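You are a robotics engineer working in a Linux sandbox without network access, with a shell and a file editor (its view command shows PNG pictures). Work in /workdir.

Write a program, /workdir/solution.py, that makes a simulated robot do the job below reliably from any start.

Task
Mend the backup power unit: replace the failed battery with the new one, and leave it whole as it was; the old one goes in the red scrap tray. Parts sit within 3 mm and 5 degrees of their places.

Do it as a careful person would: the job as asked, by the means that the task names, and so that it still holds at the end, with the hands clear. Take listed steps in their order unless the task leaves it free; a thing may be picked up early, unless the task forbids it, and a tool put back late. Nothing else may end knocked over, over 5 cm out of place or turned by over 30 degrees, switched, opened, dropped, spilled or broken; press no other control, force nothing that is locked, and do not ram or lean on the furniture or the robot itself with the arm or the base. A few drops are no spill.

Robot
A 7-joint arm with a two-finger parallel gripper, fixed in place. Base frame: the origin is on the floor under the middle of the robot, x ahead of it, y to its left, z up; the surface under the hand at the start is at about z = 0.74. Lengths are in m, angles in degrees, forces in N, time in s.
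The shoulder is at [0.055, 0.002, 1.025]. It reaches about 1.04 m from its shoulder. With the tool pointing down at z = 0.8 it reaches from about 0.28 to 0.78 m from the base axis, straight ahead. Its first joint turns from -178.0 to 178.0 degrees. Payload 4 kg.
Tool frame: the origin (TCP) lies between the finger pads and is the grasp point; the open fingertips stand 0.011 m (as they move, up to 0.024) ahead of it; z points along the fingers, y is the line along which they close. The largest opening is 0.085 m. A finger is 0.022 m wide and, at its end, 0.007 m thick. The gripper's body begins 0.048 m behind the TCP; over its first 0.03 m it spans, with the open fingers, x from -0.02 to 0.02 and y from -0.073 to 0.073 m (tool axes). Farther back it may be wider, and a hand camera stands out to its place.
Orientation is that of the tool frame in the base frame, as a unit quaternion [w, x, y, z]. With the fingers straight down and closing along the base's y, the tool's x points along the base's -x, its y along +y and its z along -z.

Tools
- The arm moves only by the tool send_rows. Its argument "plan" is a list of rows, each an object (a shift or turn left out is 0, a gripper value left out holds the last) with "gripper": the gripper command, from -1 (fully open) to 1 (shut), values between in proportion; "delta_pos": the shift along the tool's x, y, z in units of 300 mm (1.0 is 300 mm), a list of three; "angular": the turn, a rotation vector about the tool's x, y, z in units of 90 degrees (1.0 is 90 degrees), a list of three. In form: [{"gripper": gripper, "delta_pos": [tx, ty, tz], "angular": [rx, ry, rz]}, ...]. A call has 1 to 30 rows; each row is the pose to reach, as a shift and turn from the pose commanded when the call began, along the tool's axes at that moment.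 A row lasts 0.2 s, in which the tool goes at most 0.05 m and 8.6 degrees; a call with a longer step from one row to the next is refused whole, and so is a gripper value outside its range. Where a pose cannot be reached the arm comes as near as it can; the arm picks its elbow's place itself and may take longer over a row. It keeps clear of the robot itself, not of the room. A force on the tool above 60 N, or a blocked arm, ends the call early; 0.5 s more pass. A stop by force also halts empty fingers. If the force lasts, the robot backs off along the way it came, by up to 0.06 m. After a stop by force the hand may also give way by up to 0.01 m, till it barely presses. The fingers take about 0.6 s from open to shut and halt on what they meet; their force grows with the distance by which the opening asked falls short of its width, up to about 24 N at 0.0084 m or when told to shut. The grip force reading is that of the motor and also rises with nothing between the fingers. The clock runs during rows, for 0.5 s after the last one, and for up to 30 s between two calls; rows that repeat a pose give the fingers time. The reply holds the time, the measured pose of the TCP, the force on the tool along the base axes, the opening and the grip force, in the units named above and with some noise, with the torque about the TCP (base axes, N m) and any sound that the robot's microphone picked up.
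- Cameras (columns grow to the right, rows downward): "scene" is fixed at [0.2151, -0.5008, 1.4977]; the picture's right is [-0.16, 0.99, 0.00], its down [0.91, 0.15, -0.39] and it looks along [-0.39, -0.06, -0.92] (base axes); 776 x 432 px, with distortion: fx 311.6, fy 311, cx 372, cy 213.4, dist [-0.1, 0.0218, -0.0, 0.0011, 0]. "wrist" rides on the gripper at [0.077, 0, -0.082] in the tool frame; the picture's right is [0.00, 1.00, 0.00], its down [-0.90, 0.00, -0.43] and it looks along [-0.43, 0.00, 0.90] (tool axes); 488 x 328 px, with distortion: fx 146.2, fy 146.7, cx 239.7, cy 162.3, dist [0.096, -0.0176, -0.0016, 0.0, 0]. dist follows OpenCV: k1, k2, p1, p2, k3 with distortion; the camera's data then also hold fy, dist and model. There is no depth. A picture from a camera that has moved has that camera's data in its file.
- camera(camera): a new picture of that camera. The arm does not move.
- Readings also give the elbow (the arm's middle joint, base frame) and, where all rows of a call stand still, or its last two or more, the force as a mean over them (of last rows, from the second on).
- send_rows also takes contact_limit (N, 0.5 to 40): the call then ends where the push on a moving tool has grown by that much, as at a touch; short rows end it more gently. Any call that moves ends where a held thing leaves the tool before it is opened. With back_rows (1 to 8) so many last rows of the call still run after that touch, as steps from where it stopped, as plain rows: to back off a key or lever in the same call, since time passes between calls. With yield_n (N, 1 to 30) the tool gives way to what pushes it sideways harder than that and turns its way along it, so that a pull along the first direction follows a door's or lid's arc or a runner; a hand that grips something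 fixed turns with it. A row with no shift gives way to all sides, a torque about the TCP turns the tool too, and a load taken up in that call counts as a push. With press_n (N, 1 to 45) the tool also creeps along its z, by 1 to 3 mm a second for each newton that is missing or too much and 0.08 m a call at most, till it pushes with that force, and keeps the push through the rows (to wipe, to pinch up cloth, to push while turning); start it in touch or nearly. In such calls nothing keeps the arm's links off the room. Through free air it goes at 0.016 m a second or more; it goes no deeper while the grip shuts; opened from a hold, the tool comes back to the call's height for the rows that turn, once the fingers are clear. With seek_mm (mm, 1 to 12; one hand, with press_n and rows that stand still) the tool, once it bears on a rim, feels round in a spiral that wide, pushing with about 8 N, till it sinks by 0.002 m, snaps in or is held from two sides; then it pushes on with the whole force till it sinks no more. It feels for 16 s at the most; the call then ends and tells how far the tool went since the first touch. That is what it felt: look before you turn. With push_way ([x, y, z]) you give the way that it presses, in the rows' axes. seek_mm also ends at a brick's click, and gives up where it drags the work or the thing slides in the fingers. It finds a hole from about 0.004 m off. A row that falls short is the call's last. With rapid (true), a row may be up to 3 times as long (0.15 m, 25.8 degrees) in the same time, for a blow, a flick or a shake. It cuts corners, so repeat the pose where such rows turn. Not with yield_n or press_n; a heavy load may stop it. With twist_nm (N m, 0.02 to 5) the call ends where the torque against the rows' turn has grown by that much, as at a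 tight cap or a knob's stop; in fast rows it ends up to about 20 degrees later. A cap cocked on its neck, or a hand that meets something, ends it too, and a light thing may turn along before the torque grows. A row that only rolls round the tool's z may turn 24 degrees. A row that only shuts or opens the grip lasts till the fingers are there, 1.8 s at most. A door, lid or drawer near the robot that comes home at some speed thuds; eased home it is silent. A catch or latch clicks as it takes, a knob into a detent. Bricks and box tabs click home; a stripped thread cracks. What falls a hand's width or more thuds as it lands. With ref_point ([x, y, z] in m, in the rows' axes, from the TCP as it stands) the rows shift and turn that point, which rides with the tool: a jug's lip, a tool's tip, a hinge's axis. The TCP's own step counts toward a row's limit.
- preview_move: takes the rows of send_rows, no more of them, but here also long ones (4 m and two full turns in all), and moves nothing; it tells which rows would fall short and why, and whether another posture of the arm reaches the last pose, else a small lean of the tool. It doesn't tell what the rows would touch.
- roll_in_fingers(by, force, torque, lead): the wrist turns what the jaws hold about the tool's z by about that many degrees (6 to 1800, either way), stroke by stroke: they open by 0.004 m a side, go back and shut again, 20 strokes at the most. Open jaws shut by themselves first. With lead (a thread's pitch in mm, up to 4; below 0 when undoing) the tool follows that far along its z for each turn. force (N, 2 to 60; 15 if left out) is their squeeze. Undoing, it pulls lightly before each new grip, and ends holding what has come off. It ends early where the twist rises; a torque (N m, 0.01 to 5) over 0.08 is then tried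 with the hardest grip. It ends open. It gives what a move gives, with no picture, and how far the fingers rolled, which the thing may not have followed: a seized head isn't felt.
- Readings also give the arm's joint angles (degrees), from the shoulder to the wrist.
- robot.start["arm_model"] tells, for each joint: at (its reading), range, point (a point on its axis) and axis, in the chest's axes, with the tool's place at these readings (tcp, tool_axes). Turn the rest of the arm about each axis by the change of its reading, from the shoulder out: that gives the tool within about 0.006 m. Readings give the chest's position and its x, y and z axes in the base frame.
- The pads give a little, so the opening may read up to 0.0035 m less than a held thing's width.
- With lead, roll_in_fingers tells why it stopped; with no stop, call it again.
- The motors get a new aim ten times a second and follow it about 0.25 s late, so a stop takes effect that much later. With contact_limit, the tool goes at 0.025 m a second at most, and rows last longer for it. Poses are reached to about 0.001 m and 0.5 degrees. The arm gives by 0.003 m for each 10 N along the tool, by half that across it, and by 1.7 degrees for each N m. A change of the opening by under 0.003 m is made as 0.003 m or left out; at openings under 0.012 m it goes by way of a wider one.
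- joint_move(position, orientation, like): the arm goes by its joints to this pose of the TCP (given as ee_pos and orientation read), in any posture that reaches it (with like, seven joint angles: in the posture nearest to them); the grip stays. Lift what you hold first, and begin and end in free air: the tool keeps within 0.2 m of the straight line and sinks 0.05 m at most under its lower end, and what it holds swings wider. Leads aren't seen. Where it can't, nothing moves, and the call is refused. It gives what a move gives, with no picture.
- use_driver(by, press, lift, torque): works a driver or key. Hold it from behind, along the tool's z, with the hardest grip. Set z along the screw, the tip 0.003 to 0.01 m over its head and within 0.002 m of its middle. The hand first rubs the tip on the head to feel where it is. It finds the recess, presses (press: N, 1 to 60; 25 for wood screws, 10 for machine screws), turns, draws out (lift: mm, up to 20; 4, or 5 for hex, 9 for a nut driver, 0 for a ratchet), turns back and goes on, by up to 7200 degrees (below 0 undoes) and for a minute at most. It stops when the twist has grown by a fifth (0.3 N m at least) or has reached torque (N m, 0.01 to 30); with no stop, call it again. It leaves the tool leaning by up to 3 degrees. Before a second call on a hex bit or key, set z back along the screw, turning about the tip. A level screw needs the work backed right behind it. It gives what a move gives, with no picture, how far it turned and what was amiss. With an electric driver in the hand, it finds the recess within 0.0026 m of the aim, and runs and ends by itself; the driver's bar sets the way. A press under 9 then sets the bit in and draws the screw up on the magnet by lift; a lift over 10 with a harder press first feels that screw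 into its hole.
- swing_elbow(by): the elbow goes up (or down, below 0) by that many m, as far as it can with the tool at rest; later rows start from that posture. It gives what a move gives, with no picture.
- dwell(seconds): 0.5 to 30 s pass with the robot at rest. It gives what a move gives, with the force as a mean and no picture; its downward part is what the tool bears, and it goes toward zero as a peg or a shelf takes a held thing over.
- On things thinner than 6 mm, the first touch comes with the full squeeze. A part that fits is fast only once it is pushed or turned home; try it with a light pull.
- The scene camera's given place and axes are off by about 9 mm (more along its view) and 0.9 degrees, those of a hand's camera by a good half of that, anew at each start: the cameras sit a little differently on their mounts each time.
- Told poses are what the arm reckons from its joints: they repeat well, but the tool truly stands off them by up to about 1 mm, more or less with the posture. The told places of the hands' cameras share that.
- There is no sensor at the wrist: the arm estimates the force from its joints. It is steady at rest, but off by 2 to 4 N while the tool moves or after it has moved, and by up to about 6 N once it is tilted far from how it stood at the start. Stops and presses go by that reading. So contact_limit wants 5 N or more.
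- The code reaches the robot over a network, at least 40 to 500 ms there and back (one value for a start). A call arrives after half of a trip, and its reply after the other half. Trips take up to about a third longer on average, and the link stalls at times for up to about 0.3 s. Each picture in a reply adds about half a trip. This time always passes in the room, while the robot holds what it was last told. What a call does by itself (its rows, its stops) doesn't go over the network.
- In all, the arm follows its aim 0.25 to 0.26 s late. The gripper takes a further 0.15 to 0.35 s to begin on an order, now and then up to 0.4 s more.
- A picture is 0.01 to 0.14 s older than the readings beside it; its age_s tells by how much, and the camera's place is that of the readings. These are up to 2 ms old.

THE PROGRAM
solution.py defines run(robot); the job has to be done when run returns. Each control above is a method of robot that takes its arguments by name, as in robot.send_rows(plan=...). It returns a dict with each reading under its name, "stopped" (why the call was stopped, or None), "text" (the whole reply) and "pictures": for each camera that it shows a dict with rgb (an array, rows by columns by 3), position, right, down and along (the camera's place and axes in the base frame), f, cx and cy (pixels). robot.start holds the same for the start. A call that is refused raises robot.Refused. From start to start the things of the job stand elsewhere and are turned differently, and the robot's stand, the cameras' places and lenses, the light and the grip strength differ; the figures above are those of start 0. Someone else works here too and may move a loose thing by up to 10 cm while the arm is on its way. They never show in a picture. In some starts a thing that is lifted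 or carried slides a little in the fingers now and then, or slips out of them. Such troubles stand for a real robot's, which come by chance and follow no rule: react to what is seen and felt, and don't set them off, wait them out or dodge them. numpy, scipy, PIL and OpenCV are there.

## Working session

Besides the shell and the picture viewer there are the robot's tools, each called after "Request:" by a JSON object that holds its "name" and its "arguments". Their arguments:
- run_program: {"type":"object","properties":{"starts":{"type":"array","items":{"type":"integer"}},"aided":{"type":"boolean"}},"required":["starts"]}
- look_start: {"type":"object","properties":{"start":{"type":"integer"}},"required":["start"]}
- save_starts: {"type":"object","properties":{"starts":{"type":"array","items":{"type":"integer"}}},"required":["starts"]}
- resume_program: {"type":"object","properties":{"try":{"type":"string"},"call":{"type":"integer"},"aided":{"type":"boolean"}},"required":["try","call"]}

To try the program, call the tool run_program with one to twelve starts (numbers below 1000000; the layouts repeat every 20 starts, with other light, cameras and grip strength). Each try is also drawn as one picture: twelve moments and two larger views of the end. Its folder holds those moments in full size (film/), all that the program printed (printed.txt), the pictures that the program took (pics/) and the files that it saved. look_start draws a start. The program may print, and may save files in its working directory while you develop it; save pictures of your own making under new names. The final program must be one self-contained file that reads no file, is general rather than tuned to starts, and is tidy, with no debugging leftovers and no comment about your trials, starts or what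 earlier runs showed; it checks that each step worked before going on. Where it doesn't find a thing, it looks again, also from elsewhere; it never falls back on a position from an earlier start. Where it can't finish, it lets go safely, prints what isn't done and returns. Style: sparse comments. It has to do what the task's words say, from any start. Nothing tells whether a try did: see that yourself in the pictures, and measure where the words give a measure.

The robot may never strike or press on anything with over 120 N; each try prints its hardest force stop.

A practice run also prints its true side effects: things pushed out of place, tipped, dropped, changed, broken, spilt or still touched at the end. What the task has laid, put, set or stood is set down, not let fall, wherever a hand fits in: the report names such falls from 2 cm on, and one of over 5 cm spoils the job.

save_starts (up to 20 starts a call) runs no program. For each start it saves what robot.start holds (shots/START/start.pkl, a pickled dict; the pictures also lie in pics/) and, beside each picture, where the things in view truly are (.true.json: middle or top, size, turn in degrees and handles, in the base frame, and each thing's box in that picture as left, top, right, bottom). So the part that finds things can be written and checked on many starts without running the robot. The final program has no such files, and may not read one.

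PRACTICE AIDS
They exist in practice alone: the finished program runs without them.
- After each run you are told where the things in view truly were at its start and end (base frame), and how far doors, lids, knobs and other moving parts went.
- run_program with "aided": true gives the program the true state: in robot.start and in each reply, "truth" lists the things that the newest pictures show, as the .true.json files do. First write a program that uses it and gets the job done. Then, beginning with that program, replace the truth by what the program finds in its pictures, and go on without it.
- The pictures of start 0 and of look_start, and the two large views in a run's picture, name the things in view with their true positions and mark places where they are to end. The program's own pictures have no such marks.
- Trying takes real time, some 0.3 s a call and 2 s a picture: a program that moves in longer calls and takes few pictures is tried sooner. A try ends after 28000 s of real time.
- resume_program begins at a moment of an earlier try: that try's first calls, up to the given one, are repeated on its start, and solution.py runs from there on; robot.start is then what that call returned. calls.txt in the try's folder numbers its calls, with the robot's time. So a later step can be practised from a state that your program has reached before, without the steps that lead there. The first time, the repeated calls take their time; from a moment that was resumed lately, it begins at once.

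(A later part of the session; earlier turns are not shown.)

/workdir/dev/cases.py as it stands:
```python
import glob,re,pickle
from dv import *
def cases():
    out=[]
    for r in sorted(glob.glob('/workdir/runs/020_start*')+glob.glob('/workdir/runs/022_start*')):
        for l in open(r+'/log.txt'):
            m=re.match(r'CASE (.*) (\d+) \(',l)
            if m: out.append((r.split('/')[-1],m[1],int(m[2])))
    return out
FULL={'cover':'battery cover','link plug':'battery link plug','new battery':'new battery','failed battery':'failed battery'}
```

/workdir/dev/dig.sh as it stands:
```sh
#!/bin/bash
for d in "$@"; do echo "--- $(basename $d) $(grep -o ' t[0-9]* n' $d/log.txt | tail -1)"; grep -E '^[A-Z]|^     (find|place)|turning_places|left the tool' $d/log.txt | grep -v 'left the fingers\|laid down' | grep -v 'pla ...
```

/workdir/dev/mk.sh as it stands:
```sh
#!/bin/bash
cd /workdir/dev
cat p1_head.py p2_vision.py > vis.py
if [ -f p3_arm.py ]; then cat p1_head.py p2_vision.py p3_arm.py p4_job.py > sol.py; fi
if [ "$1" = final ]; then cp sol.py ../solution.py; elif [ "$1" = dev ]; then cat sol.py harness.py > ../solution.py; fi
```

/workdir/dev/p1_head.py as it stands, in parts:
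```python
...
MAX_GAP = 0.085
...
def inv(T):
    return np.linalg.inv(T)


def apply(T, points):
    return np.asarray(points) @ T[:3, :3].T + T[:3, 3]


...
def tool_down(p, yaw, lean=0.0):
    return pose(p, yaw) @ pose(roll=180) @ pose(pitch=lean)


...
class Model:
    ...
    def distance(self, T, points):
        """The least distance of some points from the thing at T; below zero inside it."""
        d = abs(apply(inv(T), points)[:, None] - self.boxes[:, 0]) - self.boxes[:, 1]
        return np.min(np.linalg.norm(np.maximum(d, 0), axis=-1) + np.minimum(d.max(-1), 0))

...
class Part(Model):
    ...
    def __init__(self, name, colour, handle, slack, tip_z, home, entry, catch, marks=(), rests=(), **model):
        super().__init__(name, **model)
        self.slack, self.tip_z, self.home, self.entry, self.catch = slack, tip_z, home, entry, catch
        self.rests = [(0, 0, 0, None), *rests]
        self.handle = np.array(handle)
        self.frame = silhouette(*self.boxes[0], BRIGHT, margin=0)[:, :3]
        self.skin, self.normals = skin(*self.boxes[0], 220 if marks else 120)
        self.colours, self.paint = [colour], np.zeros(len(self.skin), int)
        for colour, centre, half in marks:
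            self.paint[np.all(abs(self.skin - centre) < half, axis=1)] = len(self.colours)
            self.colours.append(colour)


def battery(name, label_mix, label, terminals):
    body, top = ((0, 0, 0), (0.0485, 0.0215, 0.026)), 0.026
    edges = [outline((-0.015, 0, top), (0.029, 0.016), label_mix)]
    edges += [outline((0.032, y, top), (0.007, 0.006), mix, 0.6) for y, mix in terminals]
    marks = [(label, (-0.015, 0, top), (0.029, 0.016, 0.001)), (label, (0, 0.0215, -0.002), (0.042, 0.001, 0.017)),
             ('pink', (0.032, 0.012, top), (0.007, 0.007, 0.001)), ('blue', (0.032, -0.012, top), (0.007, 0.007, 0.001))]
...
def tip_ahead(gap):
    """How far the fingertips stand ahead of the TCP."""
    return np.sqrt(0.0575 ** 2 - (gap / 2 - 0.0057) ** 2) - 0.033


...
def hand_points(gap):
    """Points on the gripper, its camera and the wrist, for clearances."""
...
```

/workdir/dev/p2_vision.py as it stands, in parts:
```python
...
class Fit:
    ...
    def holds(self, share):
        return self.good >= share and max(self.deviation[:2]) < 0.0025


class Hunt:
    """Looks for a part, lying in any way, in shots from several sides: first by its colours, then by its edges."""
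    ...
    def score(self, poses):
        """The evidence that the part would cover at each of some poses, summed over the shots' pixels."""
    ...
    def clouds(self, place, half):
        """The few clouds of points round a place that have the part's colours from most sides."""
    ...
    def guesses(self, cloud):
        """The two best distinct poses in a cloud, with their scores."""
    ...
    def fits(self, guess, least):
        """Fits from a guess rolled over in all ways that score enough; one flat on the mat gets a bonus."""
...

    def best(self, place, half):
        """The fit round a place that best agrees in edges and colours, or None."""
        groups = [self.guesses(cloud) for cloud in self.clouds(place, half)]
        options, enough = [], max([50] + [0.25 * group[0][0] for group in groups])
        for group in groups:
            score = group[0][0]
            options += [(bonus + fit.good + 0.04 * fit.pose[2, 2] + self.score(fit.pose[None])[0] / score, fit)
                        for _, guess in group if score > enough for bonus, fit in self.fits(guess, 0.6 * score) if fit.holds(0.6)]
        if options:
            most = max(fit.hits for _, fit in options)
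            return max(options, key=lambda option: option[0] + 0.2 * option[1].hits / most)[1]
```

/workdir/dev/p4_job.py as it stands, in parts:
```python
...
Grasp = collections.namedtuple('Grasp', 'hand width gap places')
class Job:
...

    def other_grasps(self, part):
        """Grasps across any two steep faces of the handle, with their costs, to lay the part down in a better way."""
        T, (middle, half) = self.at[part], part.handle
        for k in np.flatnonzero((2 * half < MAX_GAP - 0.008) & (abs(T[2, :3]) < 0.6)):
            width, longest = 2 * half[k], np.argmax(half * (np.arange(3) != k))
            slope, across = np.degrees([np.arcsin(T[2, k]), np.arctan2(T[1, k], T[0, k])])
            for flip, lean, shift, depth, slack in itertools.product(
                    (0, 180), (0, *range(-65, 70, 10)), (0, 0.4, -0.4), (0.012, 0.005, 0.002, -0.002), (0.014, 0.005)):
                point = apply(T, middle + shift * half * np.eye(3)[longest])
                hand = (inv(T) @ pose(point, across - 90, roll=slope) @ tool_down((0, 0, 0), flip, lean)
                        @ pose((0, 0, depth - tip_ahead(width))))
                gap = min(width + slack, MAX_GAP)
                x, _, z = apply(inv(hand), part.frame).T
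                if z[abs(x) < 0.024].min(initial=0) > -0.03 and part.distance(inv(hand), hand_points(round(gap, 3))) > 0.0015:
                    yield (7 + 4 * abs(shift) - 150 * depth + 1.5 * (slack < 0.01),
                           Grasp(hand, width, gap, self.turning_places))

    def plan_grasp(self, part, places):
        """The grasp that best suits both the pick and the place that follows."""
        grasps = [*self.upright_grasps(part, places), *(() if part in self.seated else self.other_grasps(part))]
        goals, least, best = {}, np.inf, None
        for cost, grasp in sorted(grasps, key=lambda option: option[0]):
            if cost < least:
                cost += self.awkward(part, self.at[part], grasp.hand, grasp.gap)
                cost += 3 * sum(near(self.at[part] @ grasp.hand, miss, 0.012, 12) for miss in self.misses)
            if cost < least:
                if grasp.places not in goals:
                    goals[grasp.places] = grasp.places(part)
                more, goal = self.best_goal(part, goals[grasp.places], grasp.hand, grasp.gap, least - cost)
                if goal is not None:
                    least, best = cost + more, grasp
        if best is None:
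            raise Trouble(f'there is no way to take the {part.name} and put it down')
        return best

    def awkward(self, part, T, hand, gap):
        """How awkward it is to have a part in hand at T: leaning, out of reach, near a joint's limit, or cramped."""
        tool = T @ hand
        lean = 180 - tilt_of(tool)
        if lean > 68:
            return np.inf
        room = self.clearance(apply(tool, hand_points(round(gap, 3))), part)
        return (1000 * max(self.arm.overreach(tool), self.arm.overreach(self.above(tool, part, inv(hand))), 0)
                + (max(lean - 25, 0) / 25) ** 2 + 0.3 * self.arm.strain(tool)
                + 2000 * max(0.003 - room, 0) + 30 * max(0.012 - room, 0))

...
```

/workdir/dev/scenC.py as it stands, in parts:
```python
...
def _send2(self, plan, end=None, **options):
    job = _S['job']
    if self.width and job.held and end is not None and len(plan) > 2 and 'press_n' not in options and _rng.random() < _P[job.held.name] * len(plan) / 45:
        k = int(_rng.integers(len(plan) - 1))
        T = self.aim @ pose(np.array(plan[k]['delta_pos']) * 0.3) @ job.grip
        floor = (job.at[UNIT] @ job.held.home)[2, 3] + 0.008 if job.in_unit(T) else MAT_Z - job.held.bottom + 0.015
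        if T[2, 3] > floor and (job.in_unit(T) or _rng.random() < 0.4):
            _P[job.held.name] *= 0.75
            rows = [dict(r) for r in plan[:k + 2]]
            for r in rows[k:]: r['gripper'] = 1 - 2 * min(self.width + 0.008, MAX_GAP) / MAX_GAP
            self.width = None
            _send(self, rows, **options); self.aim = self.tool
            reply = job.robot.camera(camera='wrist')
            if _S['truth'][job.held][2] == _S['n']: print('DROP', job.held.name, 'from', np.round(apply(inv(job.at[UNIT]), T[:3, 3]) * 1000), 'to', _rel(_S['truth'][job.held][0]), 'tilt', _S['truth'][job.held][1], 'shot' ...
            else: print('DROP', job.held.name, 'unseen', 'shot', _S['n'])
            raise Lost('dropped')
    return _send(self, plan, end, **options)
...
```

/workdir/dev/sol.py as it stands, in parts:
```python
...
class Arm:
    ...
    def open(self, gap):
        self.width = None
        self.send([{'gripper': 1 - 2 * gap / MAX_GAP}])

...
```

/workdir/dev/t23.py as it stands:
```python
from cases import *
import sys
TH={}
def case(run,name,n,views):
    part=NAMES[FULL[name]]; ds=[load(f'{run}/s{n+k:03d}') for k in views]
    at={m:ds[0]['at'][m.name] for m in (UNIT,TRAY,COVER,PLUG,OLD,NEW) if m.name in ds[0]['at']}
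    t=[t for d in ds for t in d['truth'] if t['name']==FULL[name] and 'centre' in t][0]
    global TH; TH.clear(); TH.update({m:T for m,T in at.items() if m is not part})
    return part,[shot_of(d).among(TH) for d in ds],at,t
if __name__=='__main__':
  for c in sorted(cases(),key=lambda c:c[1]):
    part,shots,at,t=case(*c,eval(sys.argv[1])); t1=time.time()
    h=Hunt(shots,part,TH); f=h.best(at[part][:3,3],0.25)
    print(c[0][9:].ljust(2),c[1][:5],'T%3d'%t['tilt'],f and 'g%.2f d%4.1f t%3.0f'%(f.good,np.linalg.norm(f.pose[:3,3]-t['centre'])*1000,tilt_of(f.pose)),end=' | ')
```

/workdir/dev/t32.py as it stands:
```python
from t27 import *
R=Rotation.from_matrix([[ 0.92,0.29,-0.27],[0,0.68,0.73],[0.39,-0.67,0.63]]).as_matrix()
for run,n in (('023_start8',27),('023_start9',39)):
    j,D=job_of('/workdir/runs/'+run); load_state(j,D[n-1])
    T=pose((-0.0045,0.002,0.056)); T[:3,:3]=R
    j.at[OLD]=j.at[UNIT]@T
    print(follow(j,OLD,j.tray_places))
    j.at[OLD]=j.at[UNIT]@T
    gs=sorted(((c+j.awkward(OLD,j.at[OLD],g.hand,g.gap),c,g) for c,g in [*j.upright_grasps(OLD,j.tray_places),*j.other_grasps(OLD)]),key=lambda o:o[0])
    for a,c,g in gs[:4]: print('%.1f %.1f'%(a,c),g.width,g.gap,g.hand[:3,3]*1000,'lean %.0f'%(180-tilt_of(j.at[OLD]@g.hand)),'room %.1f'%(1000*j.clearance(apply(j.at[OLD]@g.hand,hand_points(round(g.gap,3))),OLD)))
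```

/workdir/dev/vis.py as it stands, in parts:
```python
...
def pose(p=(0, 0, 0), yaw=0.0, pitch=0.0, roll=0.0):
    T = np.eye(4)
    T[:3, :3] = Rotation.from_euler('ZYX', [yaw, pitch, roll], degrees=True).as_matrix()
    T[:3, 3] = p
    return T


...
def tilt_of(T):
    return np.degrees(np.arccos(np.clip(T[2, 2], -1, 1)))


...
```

View /tmp/a.png

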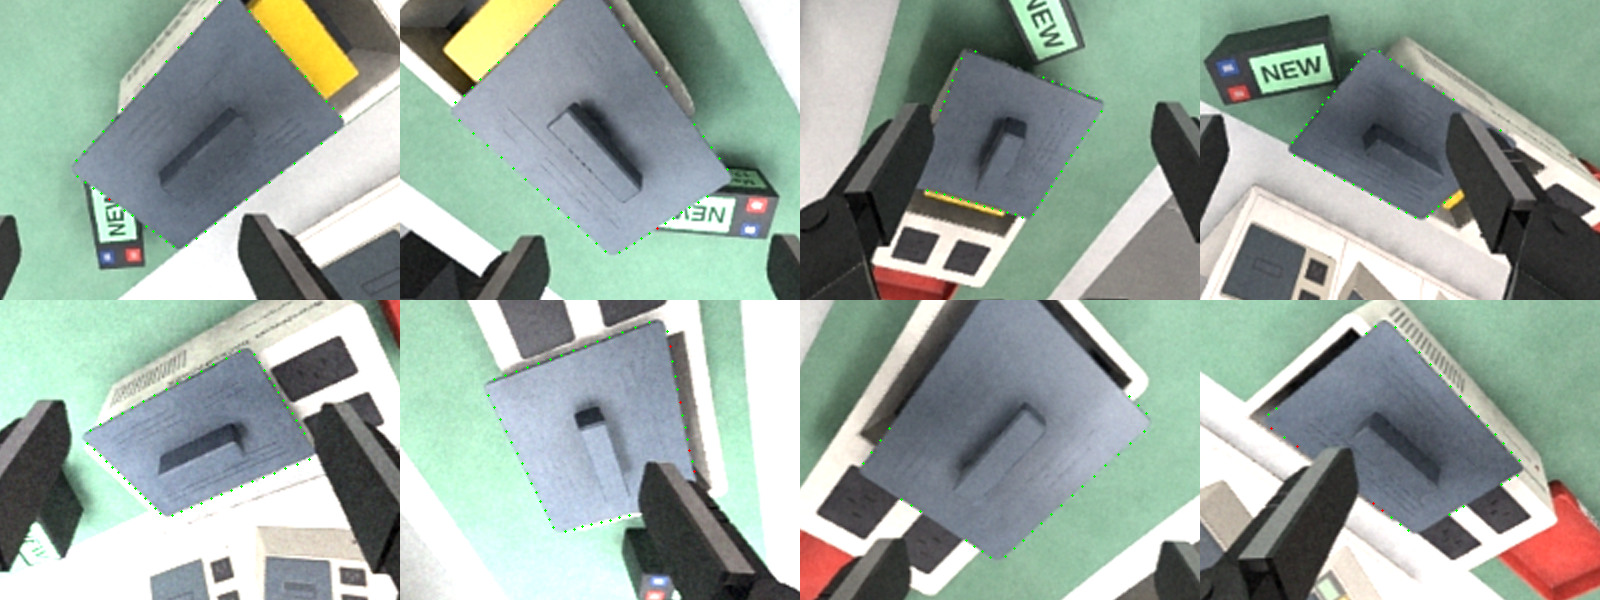

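```bash
cd /workdir/dev; cat > t34.py <<'E'
from t23 import *
c=('023_start7','cover',8)
part,shots,at,t=case(*c,(0,1,2,3))
h=Hunt(shots,part,TH)
groups=[h.guesses(cloud) for cloud in h.clouds(at[part][:3,3],0.25)]
for g in groups:
    for sc,G in g:
        print('  guess %.0f d%.1f t%.0f'%(sc,np.linalg.norm(G[:3,3]-t['centre'])*1000,tilt_of(G)),end=': ')
        if g[0][0]>0.25*groups[0][0][0]:
          for b,F in h.fits(G,0.6*g[0][0]):
            print('g%.2f h%.0f d%.1f t%.0f sc%.0f'%(F.good,F.hits,np.linalg.norm(F.pose[:3,3]-t['centre'])*1000,tilt_of(F.pose),h.score(F.pose[None])[0]),end=' | ')
        print()
E
python3 t34.py
```

```text
  guess 16737 d12.6 t177: g0.93 h133 d12.9 t180 sc15883 | g0.94 h146 d1.1 t0 sc15993 | g0.93 h133 d12.9 t180 sc15883 | g0.94 h146 d1.1 t0 sc15993 | g0.94 h146 d1.1 t0 sc15993 | g0.93 h133 d12.9 t180 sc15883 | 
  guess 16452 d9.5 t8: g0.94 h146 d1.1 t0 sc15993 | g0.93 h133 d12.9 t180 sc15883 | g0.94 h146 d1.1 t0 sc15993 | g0.93 h133 d12.9 t180 sc15883 | g0.93 h133 d12.9 t180 sc15883 | g0.94 h146 d1.1 t0 sc15993 | 
  guess 16054 d6.0 t174: g0.93 h133 d12.9 t180 sc15883 | g0.94 h146 d1.1 t0 sc15993 | g0.93 h133 d12.9 t180 sc15882 | g0.93 h133 d12.9 t180 sc15883 | g0.94 h146 d1.1 t0 sc15993 | g0.94 h146 d1.1 t0 sc15993 | 
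  guess 12418 d27.5 t168: g0.93 h133 d12.9 t180 sc15883 | g0.94 h146 d1.1 t0 sc15993 | g0.94 h146 d1.1 t0 sc15993 | g0.93 h133 d12.9 t180 sc15883 | g0.94 h146 d1.2 t0 sc15993 | g0.93 h133 d12.9 t180 sc15883 | 
  guess 13387 d12.6 t13: g0.93 h133 d12.9 t180 sc15883 | g0.94 h146 d1.1 t0 sc15993 | g0.93 h133 d12.9 t180 sc15883 | g0.94 h146 d1.1 t0 sc15993 | g0.94 h146 d1.1 t0 sc15993 | g0.93 h133 d12.9 t180 sc15883 | 
  guess 12905 d27.1 t166: g0.93 h133 d12.9 t180 sc15883 | g0.94 h146 d1.1 t0 sc15993 | g0.94 h146 d1.1 t0 sc15993 | g0.93 h133 d12.9 t180 sc15883 | g0.93 h133 d12.9 t180 sc15882 | g0.94 h146 d1.1 t0 sc15993 | g0.94 h145 d1.1 t0 sc15994 | g0.19 h29 d18.0 t140 sc9190 | 
  guess 6519 d59.4 t27: g0.24 h39 d26.5 t24 sc11819 | g0.26 h34 d35.9 t155 sc9220 | g0.93 h133 d12.9 t180 sc15886 | g0.22 h30 d64.6 t154 sc5276 | g0.21 h32 d49.5 t36 sc6713 | g0.28 h41 d51.6 t35 sc6654 | g0.21 h20 d61.7 t71 sc3225 | g0.33 h24 d70.9 t118 sc1982 | 
  guess 4546 d58.3 t39: g0.21 h34 d33.5 t21 sc9415 | g0.35 h52 d33.7 t14 sc8495 | g0.11 h10 d56.0 t147 sc4806 | g0.21 h26 d43.8 t144 sc7140 | g0.04 h4 d42.7 t140 sc5656 | g0.20 h22 d49.4 t45 sc4266 | g0.23 h24 d35.6 t129 sc7028 | g0.20 h28 d47.6 t39 sc6113 | 
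```

```bash
cd /workdir/dev; python3 - <<'E'
s=open('p2_vision.py').read()
a=s.index('    def best(self, place, half):')
s=s[:a]+'''    def best(self, place, half):
        """The fit round a place that best agrees in edges and colours, or None."""
        guesses = [guess for cloud in self.clouds(place, half) for guess in self.guesses(cloud)]
        enough = max([50] + [0.25 * score for score, _ in guesses])
        options = [(merit + fit.good + 0.04 * fit.pose[2, 2], fit) for score, guess in guesses if score > enough
                   for merit, fit in self.fits(guess, 0.6 * score) if fit.holds(0.6)]
        if options:
            merits, fits = zip(*options)
            scores, hits = self.score(np.array([fit.pose for fit in fits])), np.array([fit.hits for fit in fits])
            return fits[np.argmax(merits + scores / max(*scores, enough) + 0.2 * hits / hits.max())]

'''
open('p2_vision.py','w').write(s)
E
tail -c 200 p2_vision.py | cat -A | tail -3; ./mk.sh; export OMP_NUM_THREADS=1 OPENBLAS_NUM_THREADS=1; time python3 t30.py
```

```text
es, hits = self.score(np.array([fit.pose for fit in fits])), np.array([fit.hits for fit in fits])$
            return fits[np.argmax(merits + scores / max(*scores, enough) + 0.2 * hits / hits.max())]$
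$
63 / 63 time 11.6
BAD 
LOW 023/10#21 new  T90 g0.67 h47 d1.2 t90 | 023/10#46 new  T90 g0.69 h35 d1.4 t90 | 023/10#50 new  T90 g0.69 h35 d1.4 t90 | 023/10#54 new  T90 g0.64 h46 d1.7 t90 | 023/10#58 new  T90 g0.67 h49 d1.8 t90 | 023/8#12 cove T0 g0.68 h116 d2.0 t0
real	6m25.121s
user	12m0.514s
sys	0m27.343s
```

```bash
cd /workdir/dev; python3 - <<'E'
s=open('p4_job.py').read()
a=s.index('    def other_grasps(self, part):'); b=s.index('    def plan_grasp(')
s=s[:a]+'''    def other_grasps(self, part):
        """Grasps across any two faces or long edges of the handle, with their costs, to lay the part down anew."""
        T, (middle, half) = self.at[part], part.handle
        for span in (*np.diag(half), half * (0, 1, 1), half * (0, 1, -1)):
            width, length = 2 * np.linalg.norm(span), np.diag(half)[np.argmax(half * (span == 0))]
            axis = T[:3, :3] @ span * 2 / width
            if width > MAX_GAP - 0.008 or abs(axis[2]) > 0.6:
                continue
            slope, across = np.degrees([np.arcsin(axis[2]), np.arctan2(axis[1], axis[0])])
            for flip, lean, shift, depth, slack in itertools.product(
                    (0, 180), (0, *range(-65, 70, 10)), (0, 0.4, -0.4), (0.012, 0.005, 0.002, -0.002), (0.014, 0.005)):
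                hand = (inv(T) @ pose(apply(T, middle + shift * length), across - 90, roll=slope)
                        @ tool_down((0, 0, 0), flip, lean) @ pose((0, 0, depth - tip_ahead(width))))
                gap, on_edges = min(width + slack, MAX_GAP), np.count_nonzero(span) > 1
                if part.fits_in(hand, gap) and (depth > 0.004 or not on_edges):
                    yield (7 + 4 * abs(shift) - 150 * depth + 1.5 * (slack < 0.01) + 8 * on_edges,
                           Grasp(hand, width, gap, self.turning_places))

'''+s[b:]
open('p4_job.py','w').write(s)
s=open('p1_head.py').read()
s=s.replace('''            self.colours.append(colour)

''','''            self.colours.append(colour)

    def fits_in(self, hand, gap):
        """Whether it clears a hand at a pose in its frame, and stays out of the knuckles' way as they close."""
        x, _, z = apply(inv(hand), self.frame).T
        return z[abs(x) < 0.024].min(initial=0) > -0.03 and self.distance(inv(hand), hand_points(round(gap, 3))) > 0.0015

''')
open('p1_head.py','w').write(s)
E
./mk.sh; python3 t32.py
```

```text
('(-4,2)t51 [w43 L63/20 c26.5/0.0 7s]', np.float64(26.543320153132672))
19.1 17.4 0.06747592163134936 0.07247592163134936 [21.14 -9.31  7.7 ] lean 15 room 2.3
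19.1 17.4 0.06747592163134936 0.07247592163134936 [21.14 -9.31  7.7 ] lean 15 room 2.3
19.4 15.8 0.06747592163134936 0.07247592163134936 [ 3.81 -8.93  7.39] lean 6 room 1.3
19.4 15.8 0.06747592163134936 0.07247592163134936 [ 3.81 -8.93  7.39] lean 6 room 1.3
('(-4,2)t51 [w43 L63/20 c27.2/0.0 7s]', np.float64(27.16041399968781))
19.1 17.4 0.06747592163134936 0.07247592163134936 [21.14 -9.31  7.7 ] lean 15 room 2.3
19.1 17.4 0.06747592163134936 0.07247592163134936 [21.14 -9.31  7.7 ] lean 15 room 2.3
19.4 15.8 0.06747592163134936 0.07247592163134936 [ 3.81 -8.93  7.39] lean 6 room 1.3
19.4 15.8 0.06747592163134936 0.07247592163134936 [ 3.81 -8.93  7.39] lean 6 room 1.3
```

```bash
cd /workdir/dev; python3 - <<'E'
s=open('p4_job.py').read()
s=s.replace("+ 2000 * max(0.003 - room, 0) + 30 * max(0.012 - room, 0))","+ np.interp(room, (-0.004, 0, 0.003, 0.012), (60, 6.3, 0.3, 0)))")
open('p4_job.py','w').write(s)
E
./mk.sh; python3 t32.py | grep -v '^[12]'; export OMP_NUM_THREADS=1 OPENBLAS_NUM_THREADS=1; (python3 t27.py 0 > /tmp/o0 &  python3 t27.py 1 > /tmp/o1; wait); cat /tmp/o0 /tmp/o1 | sed 's/ c/ /g; s/\.[0-9]//g'
```

```text
('(-4,2)t51 [w67 L3/67 c9.1/2.8 7s](200,125)t90 [w43 L35/55 c0.2/1.5 4s](-250,125)t0 [w43 L14/14 c0.0/0.0 0s]', np.float64(9.104741599332073))
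('(-4,2)t51 [w67 L3/67 c9.1/2.9 7s](200,125)t90 [w43 L55/35 c1.4/0.2 4s](250,125)t0 [w43 L0/0 c0.0/0.0 0s]', np.float64(9.104741157901252))
0 over (-21,84)t69 [w64 L15/54 8/1 3s](-300,5)t0 [w16 L6/6 0/0 1s]
13 over (15,86)t63 [w64 L15/48 1/1 2s](-300,85)t0 [w16 L0/0 0/0 1s]
2 over (-6,100)t44 [w64 L5/39 0/0 1s](-300,-35)t0 [w16 L0/0 0/0 1s]
0 link  (21,7)t2 [w22 L2/0 0/0 1s]
11 link  (14,16)t16 [w22 L16/0 0/0 1s]
13 link  (3,9)t94 [w14 L4/0 0/0 6s](231,125)t90 [w74 L35/55 0/1 7s](231,125)t0 [w22 L0/0 0/0 1s]
2 link  (21,7)t91 [w74 L45/46 4/0 5s](331,165)t0 [w22 L0/0 0/0 1s]
5 link  (21,15)t87 [w74 L47/42 1/0 6s](231,165)t0 [w22 L0/0 0/0 1s]
7 link  (1,5)t92 [w14 L2/0 0/0 8s](-269,125)t90 [w74 L35/55 0/1 7s](331,165)t0 [w22 L0/0 0/0 1s]
0 new b (-151,-6)t90 [w43 L55/35 1/0 4s](-250,5)t0 [w43 L0/0 0/0 0s]
13 new b (-201,22)t180 [w43 L35/55 0/1 6s](-250,45)t90 [w43 L45/45 0/0 5s](-250,5)t0 [w43 L0/0 0/0 0s]
5 new b (-209,-20)t180 [w43 L25/65 0/2 5s](-200,-35)t90 [w43 L45/45 0/0 4s](-250,-35)t0 [w43 L0/0 0/0 0s]
7 new b (-202,19)t180 [w43 L25/65 0/2 6s](-250,45)t90 [w43 L55/35 1/0 5s](-250,45)t0 [w43 L0/0 0/0 0s]
10 over (-9,96)t53 [w64 L15/38 0/3 2s](350,125)t0 [w16 L0/0 0/0 1s]
15 over (-16,79)t67 [w64 L15/52 1/5 3s](-300,85)t0 [w16 L6/6 0/0 1s]
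9 over (15,95)t55 [w64 L15/40 3/0 2s](300,125)t0 [w16 L0/0 0/0 1s]
10 link  (24,1)t92 [w14 L2/0 0/0 6s](-269,125)t90 [w74 L55/35 1/0 7s](281,165)t0 [w22 L0/0 0/0 1s]
12 link  (49,-1)t12 [w74 L0/12 5/0 5s](231,165)t0 [w22 L0/0 0/0 1s]
15 link  (30,7)t3 [w22 L3/0 0/0 1s]
3 link  (5,5)t180 [w22 L0/0 0/0 12s](381,165)t180 [w74 L45/45 0/0 9s](381,165)t90 [w74 L35/55 0/1 7s](381,165)t0 [w22 L0/0 0/0 1s]
6 link  (31,1)t1 [w22 L1/0 0/0 1s]
9 link  (27,11)t1 [w22 L1/0 0/0 1s]
11 new b (-143,32)t90 [w43 L55/35 1/0 4s](-250,85)t0 [w43 L0/0 0/0 0s]
3 new b (-126,-78)t90 [w52 L15/15 4/0 5s](-250,5)t90 [w52 L45/45 0/0 8s](-250,125)t90 [w43 L55/35 1/0 4s](-250,5)t0 [w43 L0/0 0/0 0s]
6 new b (-123,-19)t90 [w43 L65/25 2/0 4s](-250,85)t0 [w43 L0/0 0/0 0s]
9 new b (-146,-13)t90 [w43 L65/25 2/0 4s](-250,-35)t0 [w43 L0/0 0/0 0s]
```

```bash
cd /workdir/dev; sed -i 's/else MAT_Z - job.held.bottom + 0.015/else T[2, 3] - job.held.lowest(T) + MAT_Z + 0.015/' scenC.py; cat mkB.sh; ./mkB.sh 0 0 0.9 0.8; tail -3 ../solution.py; grep -n "^_P" ../solution.py
```

```text
#!/bin/bash
cd /workdir/dev; ./mk.sh; (cat sol.py harness.py; echo "P_COVER, P_PLUG, P_OLD, P_NEW = $1, $2, $3, $4"; cat scenB.py) > ../solution.py
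            raise Lost('dropped')
    return _send(self, plan, end, **options)
Arm.send = _send2
1428:_P = {'cover': P_COVER, 'link plug': P_PLUG, 'failed battery': P_OLD, 'new battery': P_NEW}
```

Request:
{"name": "run_program", "arguments": {"starts": [8,9,10,11], "aided": true}}

```text
start 8: the program ran to its end; ended at 1028 s after 385 calls; force stops 0; side effects: none; picture: runs/024_start8/film.png
truly, at the start (base frame, m): new battery middle [0.415, -0.579, 0.772], turned -66.0 degrees; battery cover middle [0.554, -0.414, 0.83], turned -135.0 degrees; red scrap tray top [0.733, -0.236, 0.75], turned 45.0 degrees; red scrap tray middle [0.733, -0.236, 0.758], turned -135.0 degrees
truly, at the end (base frame, m): battery cover middle [0.554, -0.415, 0.83], turned -135.0 degrees; failed battery middle [0.732, -0.232, 0.776], turned 45.0 degrees; backup power unit middle [0.582, -0.387, 0.784], turned -135.0 degrees; green job board middle [0.541, -0.371, 0.743], turned -135.0 degrees; backup power leaflet middle [0.746, -0.607, 0.873], turned -138.0 degrees; red scrap tray middle [0.725, -0.241, 0.758], turned -135.0 degrees
The battery is replaced and the unit is whole again.

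start 9: the program ran to its end; ended at 842 s after 289 calls; force stops 0; side effects: none; picture: runs/024_start9/film.png
truly, at the start (base frame, m): new battery middle [0.247, -0.417, 0.772], turned 77.0 degrees; battery cover middle [0.448, -0.308, 0.83], turned -135.0 degrees; red scrap tray top [0.627, -0.13, 0.75], turned 45.0 degrees; red scrap tray middle [0.627, -0.13, 0.758], turned -135.0 degrees; backup power unit middle [0.475, -0.281, 0.784], turned -135.0 degrees; green job board middle [0.435, -0.265, 0.743], turned -135.0 degrees
truly, at the end (base frame, m): new battery middle [0.247, -0.417, 0.772], turned 77.0 degrees; battery link plug middle [0.362, -0.432, 0.757], turned -135.0 degrees; battery cover middle [0.346, -0.235, 0.76], turned -135.0 degrees; failed battery middle [0.444, -0.31, 0.802], turned -135.0 degrees; red scrap tray top [0.627, -0.13, 0.75], turned 45.0 degrees; backup power unit middle [0.475, -0.281, 0.784], turned -135.0 degrees; green job board middle [0.435, -0.265, 0.743], turned -135.0 degrees; backup power leaflet middle [0.648, -0.498, 0.873], turned -141.0 degrees; red scrap tray middle [0.627, -0.13, 0.758], turned -135.0 degrees
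Stopped: the failed battery could not be put in its place. Not done: p

start 10: the program ran to its end; ended at 885 s after 297 calls; force stops 0; side effects: ups failed was dropped, not set down; picture: runs/024_start10/film.png
truly, at the start (base frame, m): new battery middle [0.341, -0.513, 0.772], turned 97.0 degrees; battery cover middle [0.484, -0.414, 0.83], turned -135.0 degrees; red scrap tray top [0.663, -0.236, 0.75], turned 45.0 degrees; green job board middle [0.47, -0.371, 0.743], turned -135.0 degrees; backup power unit middle [0.511, -0.387, 0.784], turned -135.0 degrees
truly, at the end (base frame, m): new battery middle [0.341, -0.514, 0.772], turned 97.0 degrees; battery link plug middle [0.34, -0.367, 0.757], turned -135.0 degrees; battery cover middle [0.446, -0.262, 0.76], turned -135.0 degrees; failed battery middle [0.462, -0.419, 0.813], turned 11.0 degrees; red scrap tray top [0.663, -0.236, 0.75], turned 45.0 degrees; backup power unit middle [0.511, -0.387, 0.784], turned -135.0 degrees; green job board middle [0.47, -0.371, 0.743], turned -135.0 degrees; backup power leaflet middle [0.74, -0.507, 0.873], turned -134.0 degrees; red scrap tray middle [0.663, -0.236, 0.758], turned -135.0 degrees
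Stopped: the failed battery could not be put in its place. Not done: p

start 11: the program ran to its end; ended at 963 s after 291 calls; force stops 0; side effects: none; picture: runs/024_start11/film.png
truly, at the start (base frame, m): new battery middle [0.33, -0.47, 0.772], turned -98.0 degrees; battery cover middle [0.484, -0.273, 0.83], turned -135.0 degrees; red scrap tray top [0.663, -0.094, 0.75], turned 45.0 degrees; backup power unit middle [0.511, -0.246, 0.784], turned -135.0 degrees; green job board middle [0.47, -0.23, 0.743], turned -135.0 degrees; backup power leaflet middle [0.638, -0.482, 0.873], turned -138.0 degrees
truly, at the end (base frame, m): new battery middle [0.33, -0.47, 0.772], turned -98.0 degrees; battery link plug middle [0.502, -0.078, 0.757], turned -135.0 degrees; battery cover middle [0.346, -0.221, 0.76], turned -135.0 degrees; failed battery middle [0.174, -0.34, 0.772], turned -134.0 degrees; red scrap tray top [0.663, -0.094, 0.75], turned 45.0 degrees; green job board middle [0.47, -0.23, 0.743], turned -135.0 degrees; backup power unit middle [0.51, -0.246, 0.784], turned -136.0 degrees
Stopped: the failed battery could not be put in its place. Not done: p
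```

```bash
cd /workdir/dev; for s in 8 9; do ./dig.sh ../runs/024_start$s | cut -c1-130 | head -42; done
```

```text
--- 024_start8  t1027 n
DROP failed (136 -11 102 y-1 t0) tilt 0 shot 20
find failed True 16.7s good 0.99/121 (135 -12 102 y-2 t0) t0 true (136 -11 102 y-1 t0) T0 d1.3
DROP failed (253 26 52 y-106 t0) tilt 90 shot 27
find failed False 6.9s  (205 -7 128 y-1 t0) t0 true (253 26 52 y-106 t0) T90 d96 !!!
find failed False 6.0s  (205 -7 128 y-1 t0) t0 true (253 26 52 y-106 t0) T90 d96 !!!
find failed False 8.8s  (205 -7 128 y-1 t0) t0 true (253 26 52 y-106 t0) T90 d96 !!!
find failed True 11.7s good 0.61/25 (-19 104 -1 y-179 t-2) t178 true (253 26 52 y-106 t0) T90 d289 !!!
find failed False 6.2s  (-19 104 -1 y-179 t-2) t178 true (253 26 52 y-106 t0) T90 d289 !!!
find failed True 12.8s good 0.84/44 (252 25 52 y99 t90) t91 true (253 26 52 y-106 t0) T90 d1.9
grasp [-29.64  -0.    -1.02] (252 26 81 y-80 t-5) w43/57 c0 turning_places 3.7s
place (-300 125 48 y0 t90) t90 c0 1.6s
DROP failed (-14 -9 76 y-6 t0) tilt 90 shot 52
find failed False 9.5s  (-49 11 148 y139 t90) t90 true (-14 -9 76 y-6 t0) T90 d83 !!!
find failed False 13.8s  (-49 11 148 y139 t90) t90 true (-14 -9 76 y-6 t0) T90 d83 !!!
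find failed True 15.0s good 0.83/60 (-17 -9 75 y125 t90) t90 true (-14 -9 76 y-6 t0) T90 d3.2
find failed True 15.1s good 0.71/53 (-15 -9 75 y125 t90) t90 true (-14 -9 76 y-6 t0) T90 d1.0
grasp [-29.69   0.    -0.04] (-15 -9 105 y-54 t-0) w43/57 c0 turning_places 3.9s
place (-300 125 48 y0 t90) t90 c0 1.6s
find failed True 9.0s good 0.79/60 (-299 125 47 y1 t89) t90 true (-299 125 48 y62 t0) T90 d0.8
grasp [-9.84  0.   14.21] (-285 125 57 y0 t-55) w43/57 c1 turning_places 2.4s
find failed True 9.4s good 0.98/132 (-250 123 26 y-180 t0) t0 true (-249 124 26 y-179 t0) T0 d1.2
DROP new (-121 -117 21 y-79 t0) tilt 90 shot 86
find new True 19.8s good 0.85/176 (-123 -117 21 y-79 t90) t90 true (-121 -117 21 y-79 t0) T90 d2.1
find new True 24.2s good 0.87/180 (-122 -117 21 y-80 t90) t90 true (-121 -117 21 y-79 t0) T90 d1.7
grasp [-23.49  15.26  -0.  ] (-126 -94 36 y99 t-15) w52/66 c3 turning_places 5.0s
place (-300 125 21 y0 t90) t90 c0 2.1s
find new True 15.6s good 0.92/200 (-305 125 21 y-0 t90) t90 true (-304 125 21 y0 t0) T90 d0.8
grasp [27.37  3.72  0.  ] (-277 125 25 y180 t-65) w52/66 c3 turning_places 10.0s
place (-250 125 48 y180 t90) t90 c0 2.1s
find new True 27.2s good 0.83/58 (-250 120 48 y-1 t90) t90 true (-249 120 48 y-74 t0) T90 d0.9
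grasp [4.35 0.   9.32] (-240 120 52 y178 t-65) w43/57 c2 turning_places 2.4s
find new True 10.7s good 0.90/156 (-300 124 26 y-0 t0) t0 true (-299 124 26 y-0 t0) T0 d0.5
The is replaced and the unit is whole again.
--- 024_start9  t842 n
DROP failed (-4 2 56 y-0 t0) tilt 53 shot 19
find failed True 14.1s good 0.77/121 (-3 2 56 y-11 t52) t53 true (-4 2 56 y-0 t0) T53 d1.6
grasp [29.95 -4.73  3.91] (21 1 74 y-178 t-35) w67/72 c12 turning_places 8.4s
TA: the failed is not where the hand came down.
find failed True 11.4s good 0.67/124 (-3 1 56 y-11 t52) t53 true (-4 2 56 y-0 t0) T53 d1.3
grasp [29.93 -4.75  3.93] (21 1 74 y-178 t-35) w67/72 c11 turning_places 8.8s
TA: the failed is not where the hand came down.
find failed True 11.4s good 0.68/128 (-3 2 55 y-11 t52) t53 true (-4 2 56 y-0 t0) T53 d1.3
grasp [29.93 -4.75  3.93] (21 1 74 y-178 t-35) w67/72 c12 turning_places 9.3s
TA: the failed is not where the hand came down.
find failed True 10.6s good 0.65/122 (-3 2 56 y-11 t52) t53 true (-4 2 56 y-0 t0) T53 d1.3
grasp [29.93 -4.75  3.93] (21 1 74 y1 t-35) w67/72 c21 turning_places 8.7s
TA: the failed is not where the hand came down.
find failed True 9.0s good 0.64/121 (-3 1 56 y-11 t52) t53 true (-4 2 56 y-0 t0) T53 d1.4
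grasp [29.93 -4.75  3.92] (21 1 74 y-178 t-35) w67/72 c10 turning_places 6.5s
TA: the failed is not where the hand came down.
find failed True 11.5s good 0.65/124 (-3 1 56 y-11 t52) t53 true (-4 2 56 y-0 t0) T53 d1.2
grasp [29.92 -4.76  3.94] (21 1 74 y-178 t-35) w67/72 c11 turning_places 9.1s
TA: the failed is not where the hand came down.
find failed True 11.9s good 0.65/122 (-3 2 56 y-11 t52) t53 true (-4 2 56 y-0 t0) T53 d1.2
grasp [29.91 -4.78  3.95] (21 1 74 y1 t-35) w67/72 c21 turning_places 9.4s
TA: the failed is not where the hand came down.
find failed True 11.3s good 0.65/123 (-3 2 56 y-11 t53) t53 true (-4 2 56 y-0 t0) T53 d1.1
grasp [29.92 -4.76  3.94] (21 1 74 y-178 t-35) w67/72 c13 turning_places 10.0s
TA: the failed is not where the hand came down.
find failed True 10.4s good 0.66/120 (-3 1 56 y-11 t53) t53 true (-4 2 56 y-0 t0) T53 d1.2
grasp [29.92 -4.76  3.94] (21 1 74 y1 t-35) w67/72 c23 turning_places 8.9s
TA: the failed is not where the hand came down.
find failed True 11.2s good 0.67/121 (-3 1 55 y-11 t53) t53 true (-4 2 56 y-0 t0) T53 d0.9
grasp [29.92 -4.77  3.94] (21 1 74 y-179 t-35) w67/72 c11 turning_places 9.3s
TA: the failed is not where the hand came down.
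find failed True 11.3s good 0.66/122 (-3 1 56 y-11 t53) t53 true (-4 2 56 y-0 t0) T53 d1.1
grasp [29.93 -4.75  3.93] (21 1 74 y-179 t-35) w67/72 c10 turning_places 11.1s
TA: the failed is not where the hand came down.
find failed False 10.7s  (-3 1 56 y-11 t53) t53 true (-4 2 56 y-0 t0) T53 d1.1
find failed True 10.8s good 0.66/121 (-3 1 56 y-11 t53) t53 true (-4 2 56 y-0 t0) T53 d1.1
grasp [29.94 -4.74  3.92] (21 1 74 y1 t-35) w67/72 c22 turning_places 10.4s
TA: the failed is not where the hand came down.
find failed True 10.4s good 0.65/120 (-3 1 56 y-11 t52) t53 true (-5 1 56 y-0 t0) T53 d1.3
grasp [29.91 -4.77  3.95] (21 1 74 y-178 t-35) w67/72 c12 turning_places 9.1s
TA: the failed is not where the hand came down.
```

```bash
cd /workdir/dev; grep -A9 -m2 "grasp.*turning" ../runs/024_start9/log.txt | cut -c1-200; for s in 10 11; do ./dig.sh ../runs/024_start$s | cut -c1-125 | grep -v "^find failed True.* d[0-2]\.[0-9]$" | head -40; done
```

```text
     grasp [29.95 -4.73  3.91] (21.6 1.9 74.9 y-178.4 t-35.0) w67/72 c12.4 turning_places 8.4s
  #64 t130 n2  (37.1 6.8 197.1 y145.7 t-0.2) F [-2.4, -2.7, 1.2] gap 0.0725 0.0 j3 42 j7 -115  
  #65 t132 n6  (21.6 1.4 153.9 y-178.4 t-0.2) F [-1.3, -1.9, 0.8] gap 0.0725 0.1 j3 31 j7 -80  
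  #66 t134 n6  (21.5 2.2 154.5 y-178.2 t-34.9) F [-1.7, -1.6, -2.1] gap 0.0725 0.1 [   6   50   45   80    1   70 -103]  
  #67 t138 n17 cont=12 (21.0 1.1 85.6 y-178.2 t-34.8) F [-0.1, -1.1, 0.1] gap 0.0728 0.9 [   5   56   43   83   -2   63 -105]  stopped in row 17: the force on the tool changed by as much as was ask
Trying again: the failed battery is not where the hand came down.
== locate failed battery
  #68 t139 n3  (21.4 0.6 154.4 y-178.2 t-34.8) F [-1.1, -1.8, -2.8] gap 0.0725 0.2 [   6   50   45   80    0   70 -103]  
  #69 t141 n6  (21.3 0.6 153.9 y-178.1 t-0.2) F [-1.3, -2.2, -0.3] gap 0.0853 0.1 j3 32 j7 -80  
  #70 t143 n7  (-34.4 27.0 170.4 y137.9 t-0.3) F [-0.5, -0.9, -1.0] gap 0.0853 0.1 j3 44 j7 -111  
--
     grasp [29.93 -4.75  3.93] (21.5 1.6 74.2 y-178.8 t-35.0) w67/72 c11.7 turning_places 8.8s
  #79 t177 n2  (21.7 33.0 169.4 y54.7 t-0.2) F [-1.1, -2.3, -1.9] gap 0.0725 0.0 j3 -28 j7 121  
  #80 t182 n23  (22.3 11.6 158.2 y-105.9 t-0.3) F [-0.5, -0.7, -0.6] gap 0.0725 0.1 j3 14 j7 -17  
  #81 t185 n11  (21.3 1.3 153.0 y-178.8 t-0.3) F [-1.3, -1.8, -0.3] gap 0.0725 0.0 j3 32 j7 -80  
  #82 t187 n6  (21.4 1.4 153.5 y-178.9 t-34.7) F [-1.1, -1.9, -2.2] gap 0.0725 0.1 [   5   50   45   80    0   71 -104]  
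  #83 t191 n17 cont=12 (21.6 0.8 85.4 y-178.9 t-35.2) F [-1.2, -0.6, -0.7] gap 0.0725 0.9 [   5   57   43   82   -2   64 -106]  stopped in row 17: the force on the tool changed by as much as was ask
Trying again: the failed battery is not where the hand came down.
== locate failed battery
  #84 t192 n3  (21.3 0.4 153.5 y-178.9 t-35.1) F [-0.9, 1.0, -3.3] gap 0.0725 0.0 [   6   51   45   79    0   71 -103]  
  #85 t194 n6  (22.0 0.4 153.8 y-179.0 t-0.4) F [-0.8, -1.8, -0.3] gap 0.0853 0.1 j3 32 j7 -81  
--- 024_start10  t885 n
DROP failed (-3 1 56 y0 t0) tilt 55 shot 16
grasp [24.32 -8   7.11] (12 1 76 y-0 t-0) w67/72 c1 turning_places 9.8s
TA: the failed is not where the hand came down.
grasp [24.35 -8.59  7.11] (12 1 76 y180 t-0) w67/72 c2 turning_places 9.5s
TA: the failed is not where the hand came down.
grasp [24.31 -8.61  7.12] (12 1 76 y-0 t-0) w67/72 c2 turning_places 9.4s
#93 t246 n3  (11 3 155 y0 t-1) F [0.0, 0.3, -0.2] gap 0 32 j3 -46 j7 65  stopped in row 2: the held thing left the tool; the 
grasp [29.92 -4.76  3.93] (21 1 74 y-177 t-35) w67/72 c5 turning_places 7.6s
TA: the failed is not where the hand came down.
grasp [29.97 -4   3.89] (21 2 74 y-177 t-35) w67/72 c5 turning_places 5.8s
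TA: the failed is not where the hand came down.
grasp [29.94 -4.73  3.91] (21 2 74 y-177 t-35) w67/72 c5 turning_places 7.7s
TA: the failed is not where the hand came down.
grasp [29.96 -4.71  3.89] (21 2 74 y-177 t-35) w67/72 c6 turning_places 8.2s
TA: the failed is not where the hand came down.
grasp [29.95 -4.72  3 ] (21 2 74 y2 t-35) w67/72 c15 turning_places 7.3s
TA: the failed is not where the hand came down.
grasp [29.94 -4.73  3.91] (21 2 74 y-177 t-35) w67/72 c5 turning_places 8.7s
TA: the failed is not where the hand came down.
grasp [29.93 -4.75  3.93] (20 2 74 y-177 t-35) w67/72 c6 turning_places 9.0s
TA: the failed is not where the hand came down.
grasp [24.43 -8.57  7.08] (13 1 76 y1 t-3) w67/72 c8 turning_places 7.5s
place (299 165 48 y-0 t90) t90 c2 3.2s
DROP failed (-16 11 67 y146 t0) tilt 122 shot 65
grasp [ 40.08  -0.   -12.74] (-39 16 102 y114 t-27) w43/48 c0 turning_places 6.4s
TA: the failed is not where the hand came down.
grasp [ 40.13   0.   -12.66] (-39 16 102 y-66 t-26) w43/48 c0 turning_places 5.6s
TA: the failed is not where the hand came down.
grasp [ 18.09   0.   -16 ] (-26 5 88 y116 t-27) w43/48 c3 turning_places 4.3s
TA: the failed is not where the hand came down.
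find failed False 11.4s  (-17 11 66 y128 t-57) t122 true (-16 11 67 y146 t0) T122 d1.3
grasp [ 18   -0.   -16.08] (-26 5 88 y-64 t-27) w43/48 c3 turning_places 4.6s
TA: the failed is not where the hand came down.
Stopped: the failed could not be put in its place. Not done: put the failed battery in the tray; put the new battery in; put 
--- 024_start11  t963 n
DROP failed (-5 2 56 y0 t0) tilt 53 shot 19
grasp [24.44 -8.56  7.08] (13 2 76 y1 t-1) w67/72 c3 turning_places 7.0s
TA: the failed is not where the hand came down.
grasp [24.34 -8   7.11] (13 1 75 y-179 t-1) w67/72 c4 turning_places 6.6s
TA: the failed is not where the hand came down.
grasp [24.31 -8.61  7.12] (12 1 75 y0 t-1) w67/72 c4 turning_places 7.2s
TA: the failed is not where the hand came down.
grasp [24.38 -8.59  7 ] (13 1 75 y-179 t-1) w67/72 c4 turning_places 6.9s
TA: the failed is not where the hand came down.
grasp [24.35 -8.59  7.11] (13 1 75 y0 t-1) w67/72 c4 turning_places 5.9s
TA: the failed is not where the hand came down.
grasp [24.35 -8.59  7.11] (13 1 75 y-179 t-1) w67/72 c4 turning_places 7.3s
TA: the failed is not where the hand came down.
grasp [29.85 -4.86  4.02] (20 1 73 y-178 t-35) w67/72 c15 turning_places 7.8s
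TA: the failed is not where the hand came down.
grasp [29.84 -4.87  4.03] (19 1 73 y179 t-35) w67/72 c9 turning_places 8.9s
TA: the failed is not where the hand came down.
grasp [29.84 -4.87  4.02] (19 1 73 y-179 t-35) w67/72 c11 turning_places 8.9s
TA: the failed is not where the hand came down.
grasp [24  -8.61  7.12] (12 1 75 y-0 t-0) w67/72 c3 turning_places 9.5s
place (249 125 48 y180 t90) t90 c2 2.2s
DROP failed (-5 4 56 y-0 t0) tilt 51 shot 60
grasp [29.83 -4.88  4.04] (19 3 73 y-178 t-35) w67/72 c14 turning_places 6.0s
TA: the failed is not where the hand came down.
grasp [24.31 -8.61  7.12] (12 3 75 y0 t-3) w67/72 c10 turning_places 5.3s
TA: the failed is not where the hand came down.
grasp [24.29 -8.62  7.12] (12 2 75 y-179 t-3) w67/72 c8 turning_places 5.8s
place (249 125 48 y180 t90) t90 c2 1.6s
grasp [26.67 -0.    7.27] (256 124 75 y175 t-45) w43/57 c0 turning_places 3.5s
TA: the failed is not where the hand came down.
Stopped: the failed could not be put in its place. Not done: put the failed battery in the tray; put the new battery in; put 
```

```bash
cd /workdir/dev; grep -B1 -A7 -m3 "grasp.*turning" ../runs/024_start10/log.txt | grep -v "shot\|locate" | cut -c1-150; sed -n 60,68p ../runs/024_start9/calls.txt | cut -c1-100
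```

```text
== pick failed battery
     grasp [24.32 -8.6   7.11] (12.3 1.7 76.2 y-0.1 t-0.2) w67/72 c1.9 turning_places 9.8s
  #65 t145 n8  (12.2 1.7 152.8 y-0.1 t-0.4) F [1.9, 0.3, 0.8] gap 0.0725 0.1 j3 -48 j7 64  
  #66 t149 n17 cont=12 (12.6 1.5 84.6 y0.0 t-0.7) F [0.6, 1.3, 2.4] gap 0.0725 0.8 j3 -45 j7 63  stopped in row 17: the force on the tool changed by a
Trying again: the failed battery is not where the hand came down.
  #67 t150 n3  (13.0 1.0 152.9 y0.0 t-0.3) F [1.0, -0.4, 0.3] gap 0.0725 0.0 j3 -46 j7 65  
  #68 t152 n8  (22.0 29.1 170.5 y48.4 t-0.3) F [2.4, -0.3, 0.1] gap 0.0852 0.1 j3 -58 j7 107  
--
== pick failed battery
     grasp [24.35 -8.59  7.11] (12.8 1.8 76.2 y180.0 t-0.3) w67/72 c2.1 turning_places 9.5s
  #76 t190 n8  (13.3 2.0 152.3 y179.9 t-0.7) F [0.4, 0.1, 0.0] gap 0.0725 0.0 j3 -9 j7 -97  
  #77 t194 n17 cont=12 (12.8 1.5 84.4 y179.9 t-0.8) F [-0.9, 1.4, 3.5] gap 0.0725 1.0 j3 -8 j7 -97  stopped in row 17: the force on the tool changed b
Trying again: the failed battery is not where the hand came down.
  #78 t195 n3  (13.4 0.5 153.5 y179.9 t-0.5) F [1.8, 0.1, -0.7] gap 0.0725 0.0 j3 -7 j7 -96  
  #79 t197 n8  (-33.8 29.8 169.9 y132.8 t-0.4) F [0.7, 0.3, 0.2] gap 0.0852 0.0 j3 4 j7 -133  
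--
== pick failed battery
     grasp [24.31 -8.61  7.12] (12.5 1.7 76.1 y-0.1 t-0.3) w67/72 c2.3 turning_places 9.4s
  #87 t234 n8  (12.8 1.9 152.4 y-0.1 t-0.7) F [-1.1, -0.9, 0.3] gap 0.0725 0.0 j3 -45 j7 66  
  #88 t238 n17 cont=12 (12.9 1.0 84.3 y-0.1 t-0.8) F [0.5, 0.7, 12.3] gap 0.0732 3.9 j3 -44 j7 64  
  #89 t240 n2  (12.8 1.6 84.1 y-0.1 t-1.6) F [-3.9, 3.0, 25.6] gap 0.0715 10.3 j3 -44 j7 64  
  #90 t241 n2  (12.9 1.3 84.1 y-0.1 t-1.1) F [-4.5, 2.3, 36.7] gap 0.0725 14.5 j3 -43 j7 64  
  #91 t242 n1  (12.6 3.7 85.4 y-0.3 t-0.9) F [-12.1, 8.8, 40.1] gap 0.0643 41.3 j3 -44 j7 63  
  #92 t245 n7  (11.9 6.9 95.1 y-0.4 t-0.6) F [-7.1, 6.0, 4.8] gap 0.0559 39.8 j3 -43 j7 62  
The failed battery left the fingers.
60 102.9 s send_rows
61 103.0 s camera
62 106.2 s send_rows
63 106.3 s camera
64 130.4 s send_rows
65 132.2 s send_rows
66 134.1 s send_rows
67 138.1 s send_rows
68 139.3 s send_rows
```

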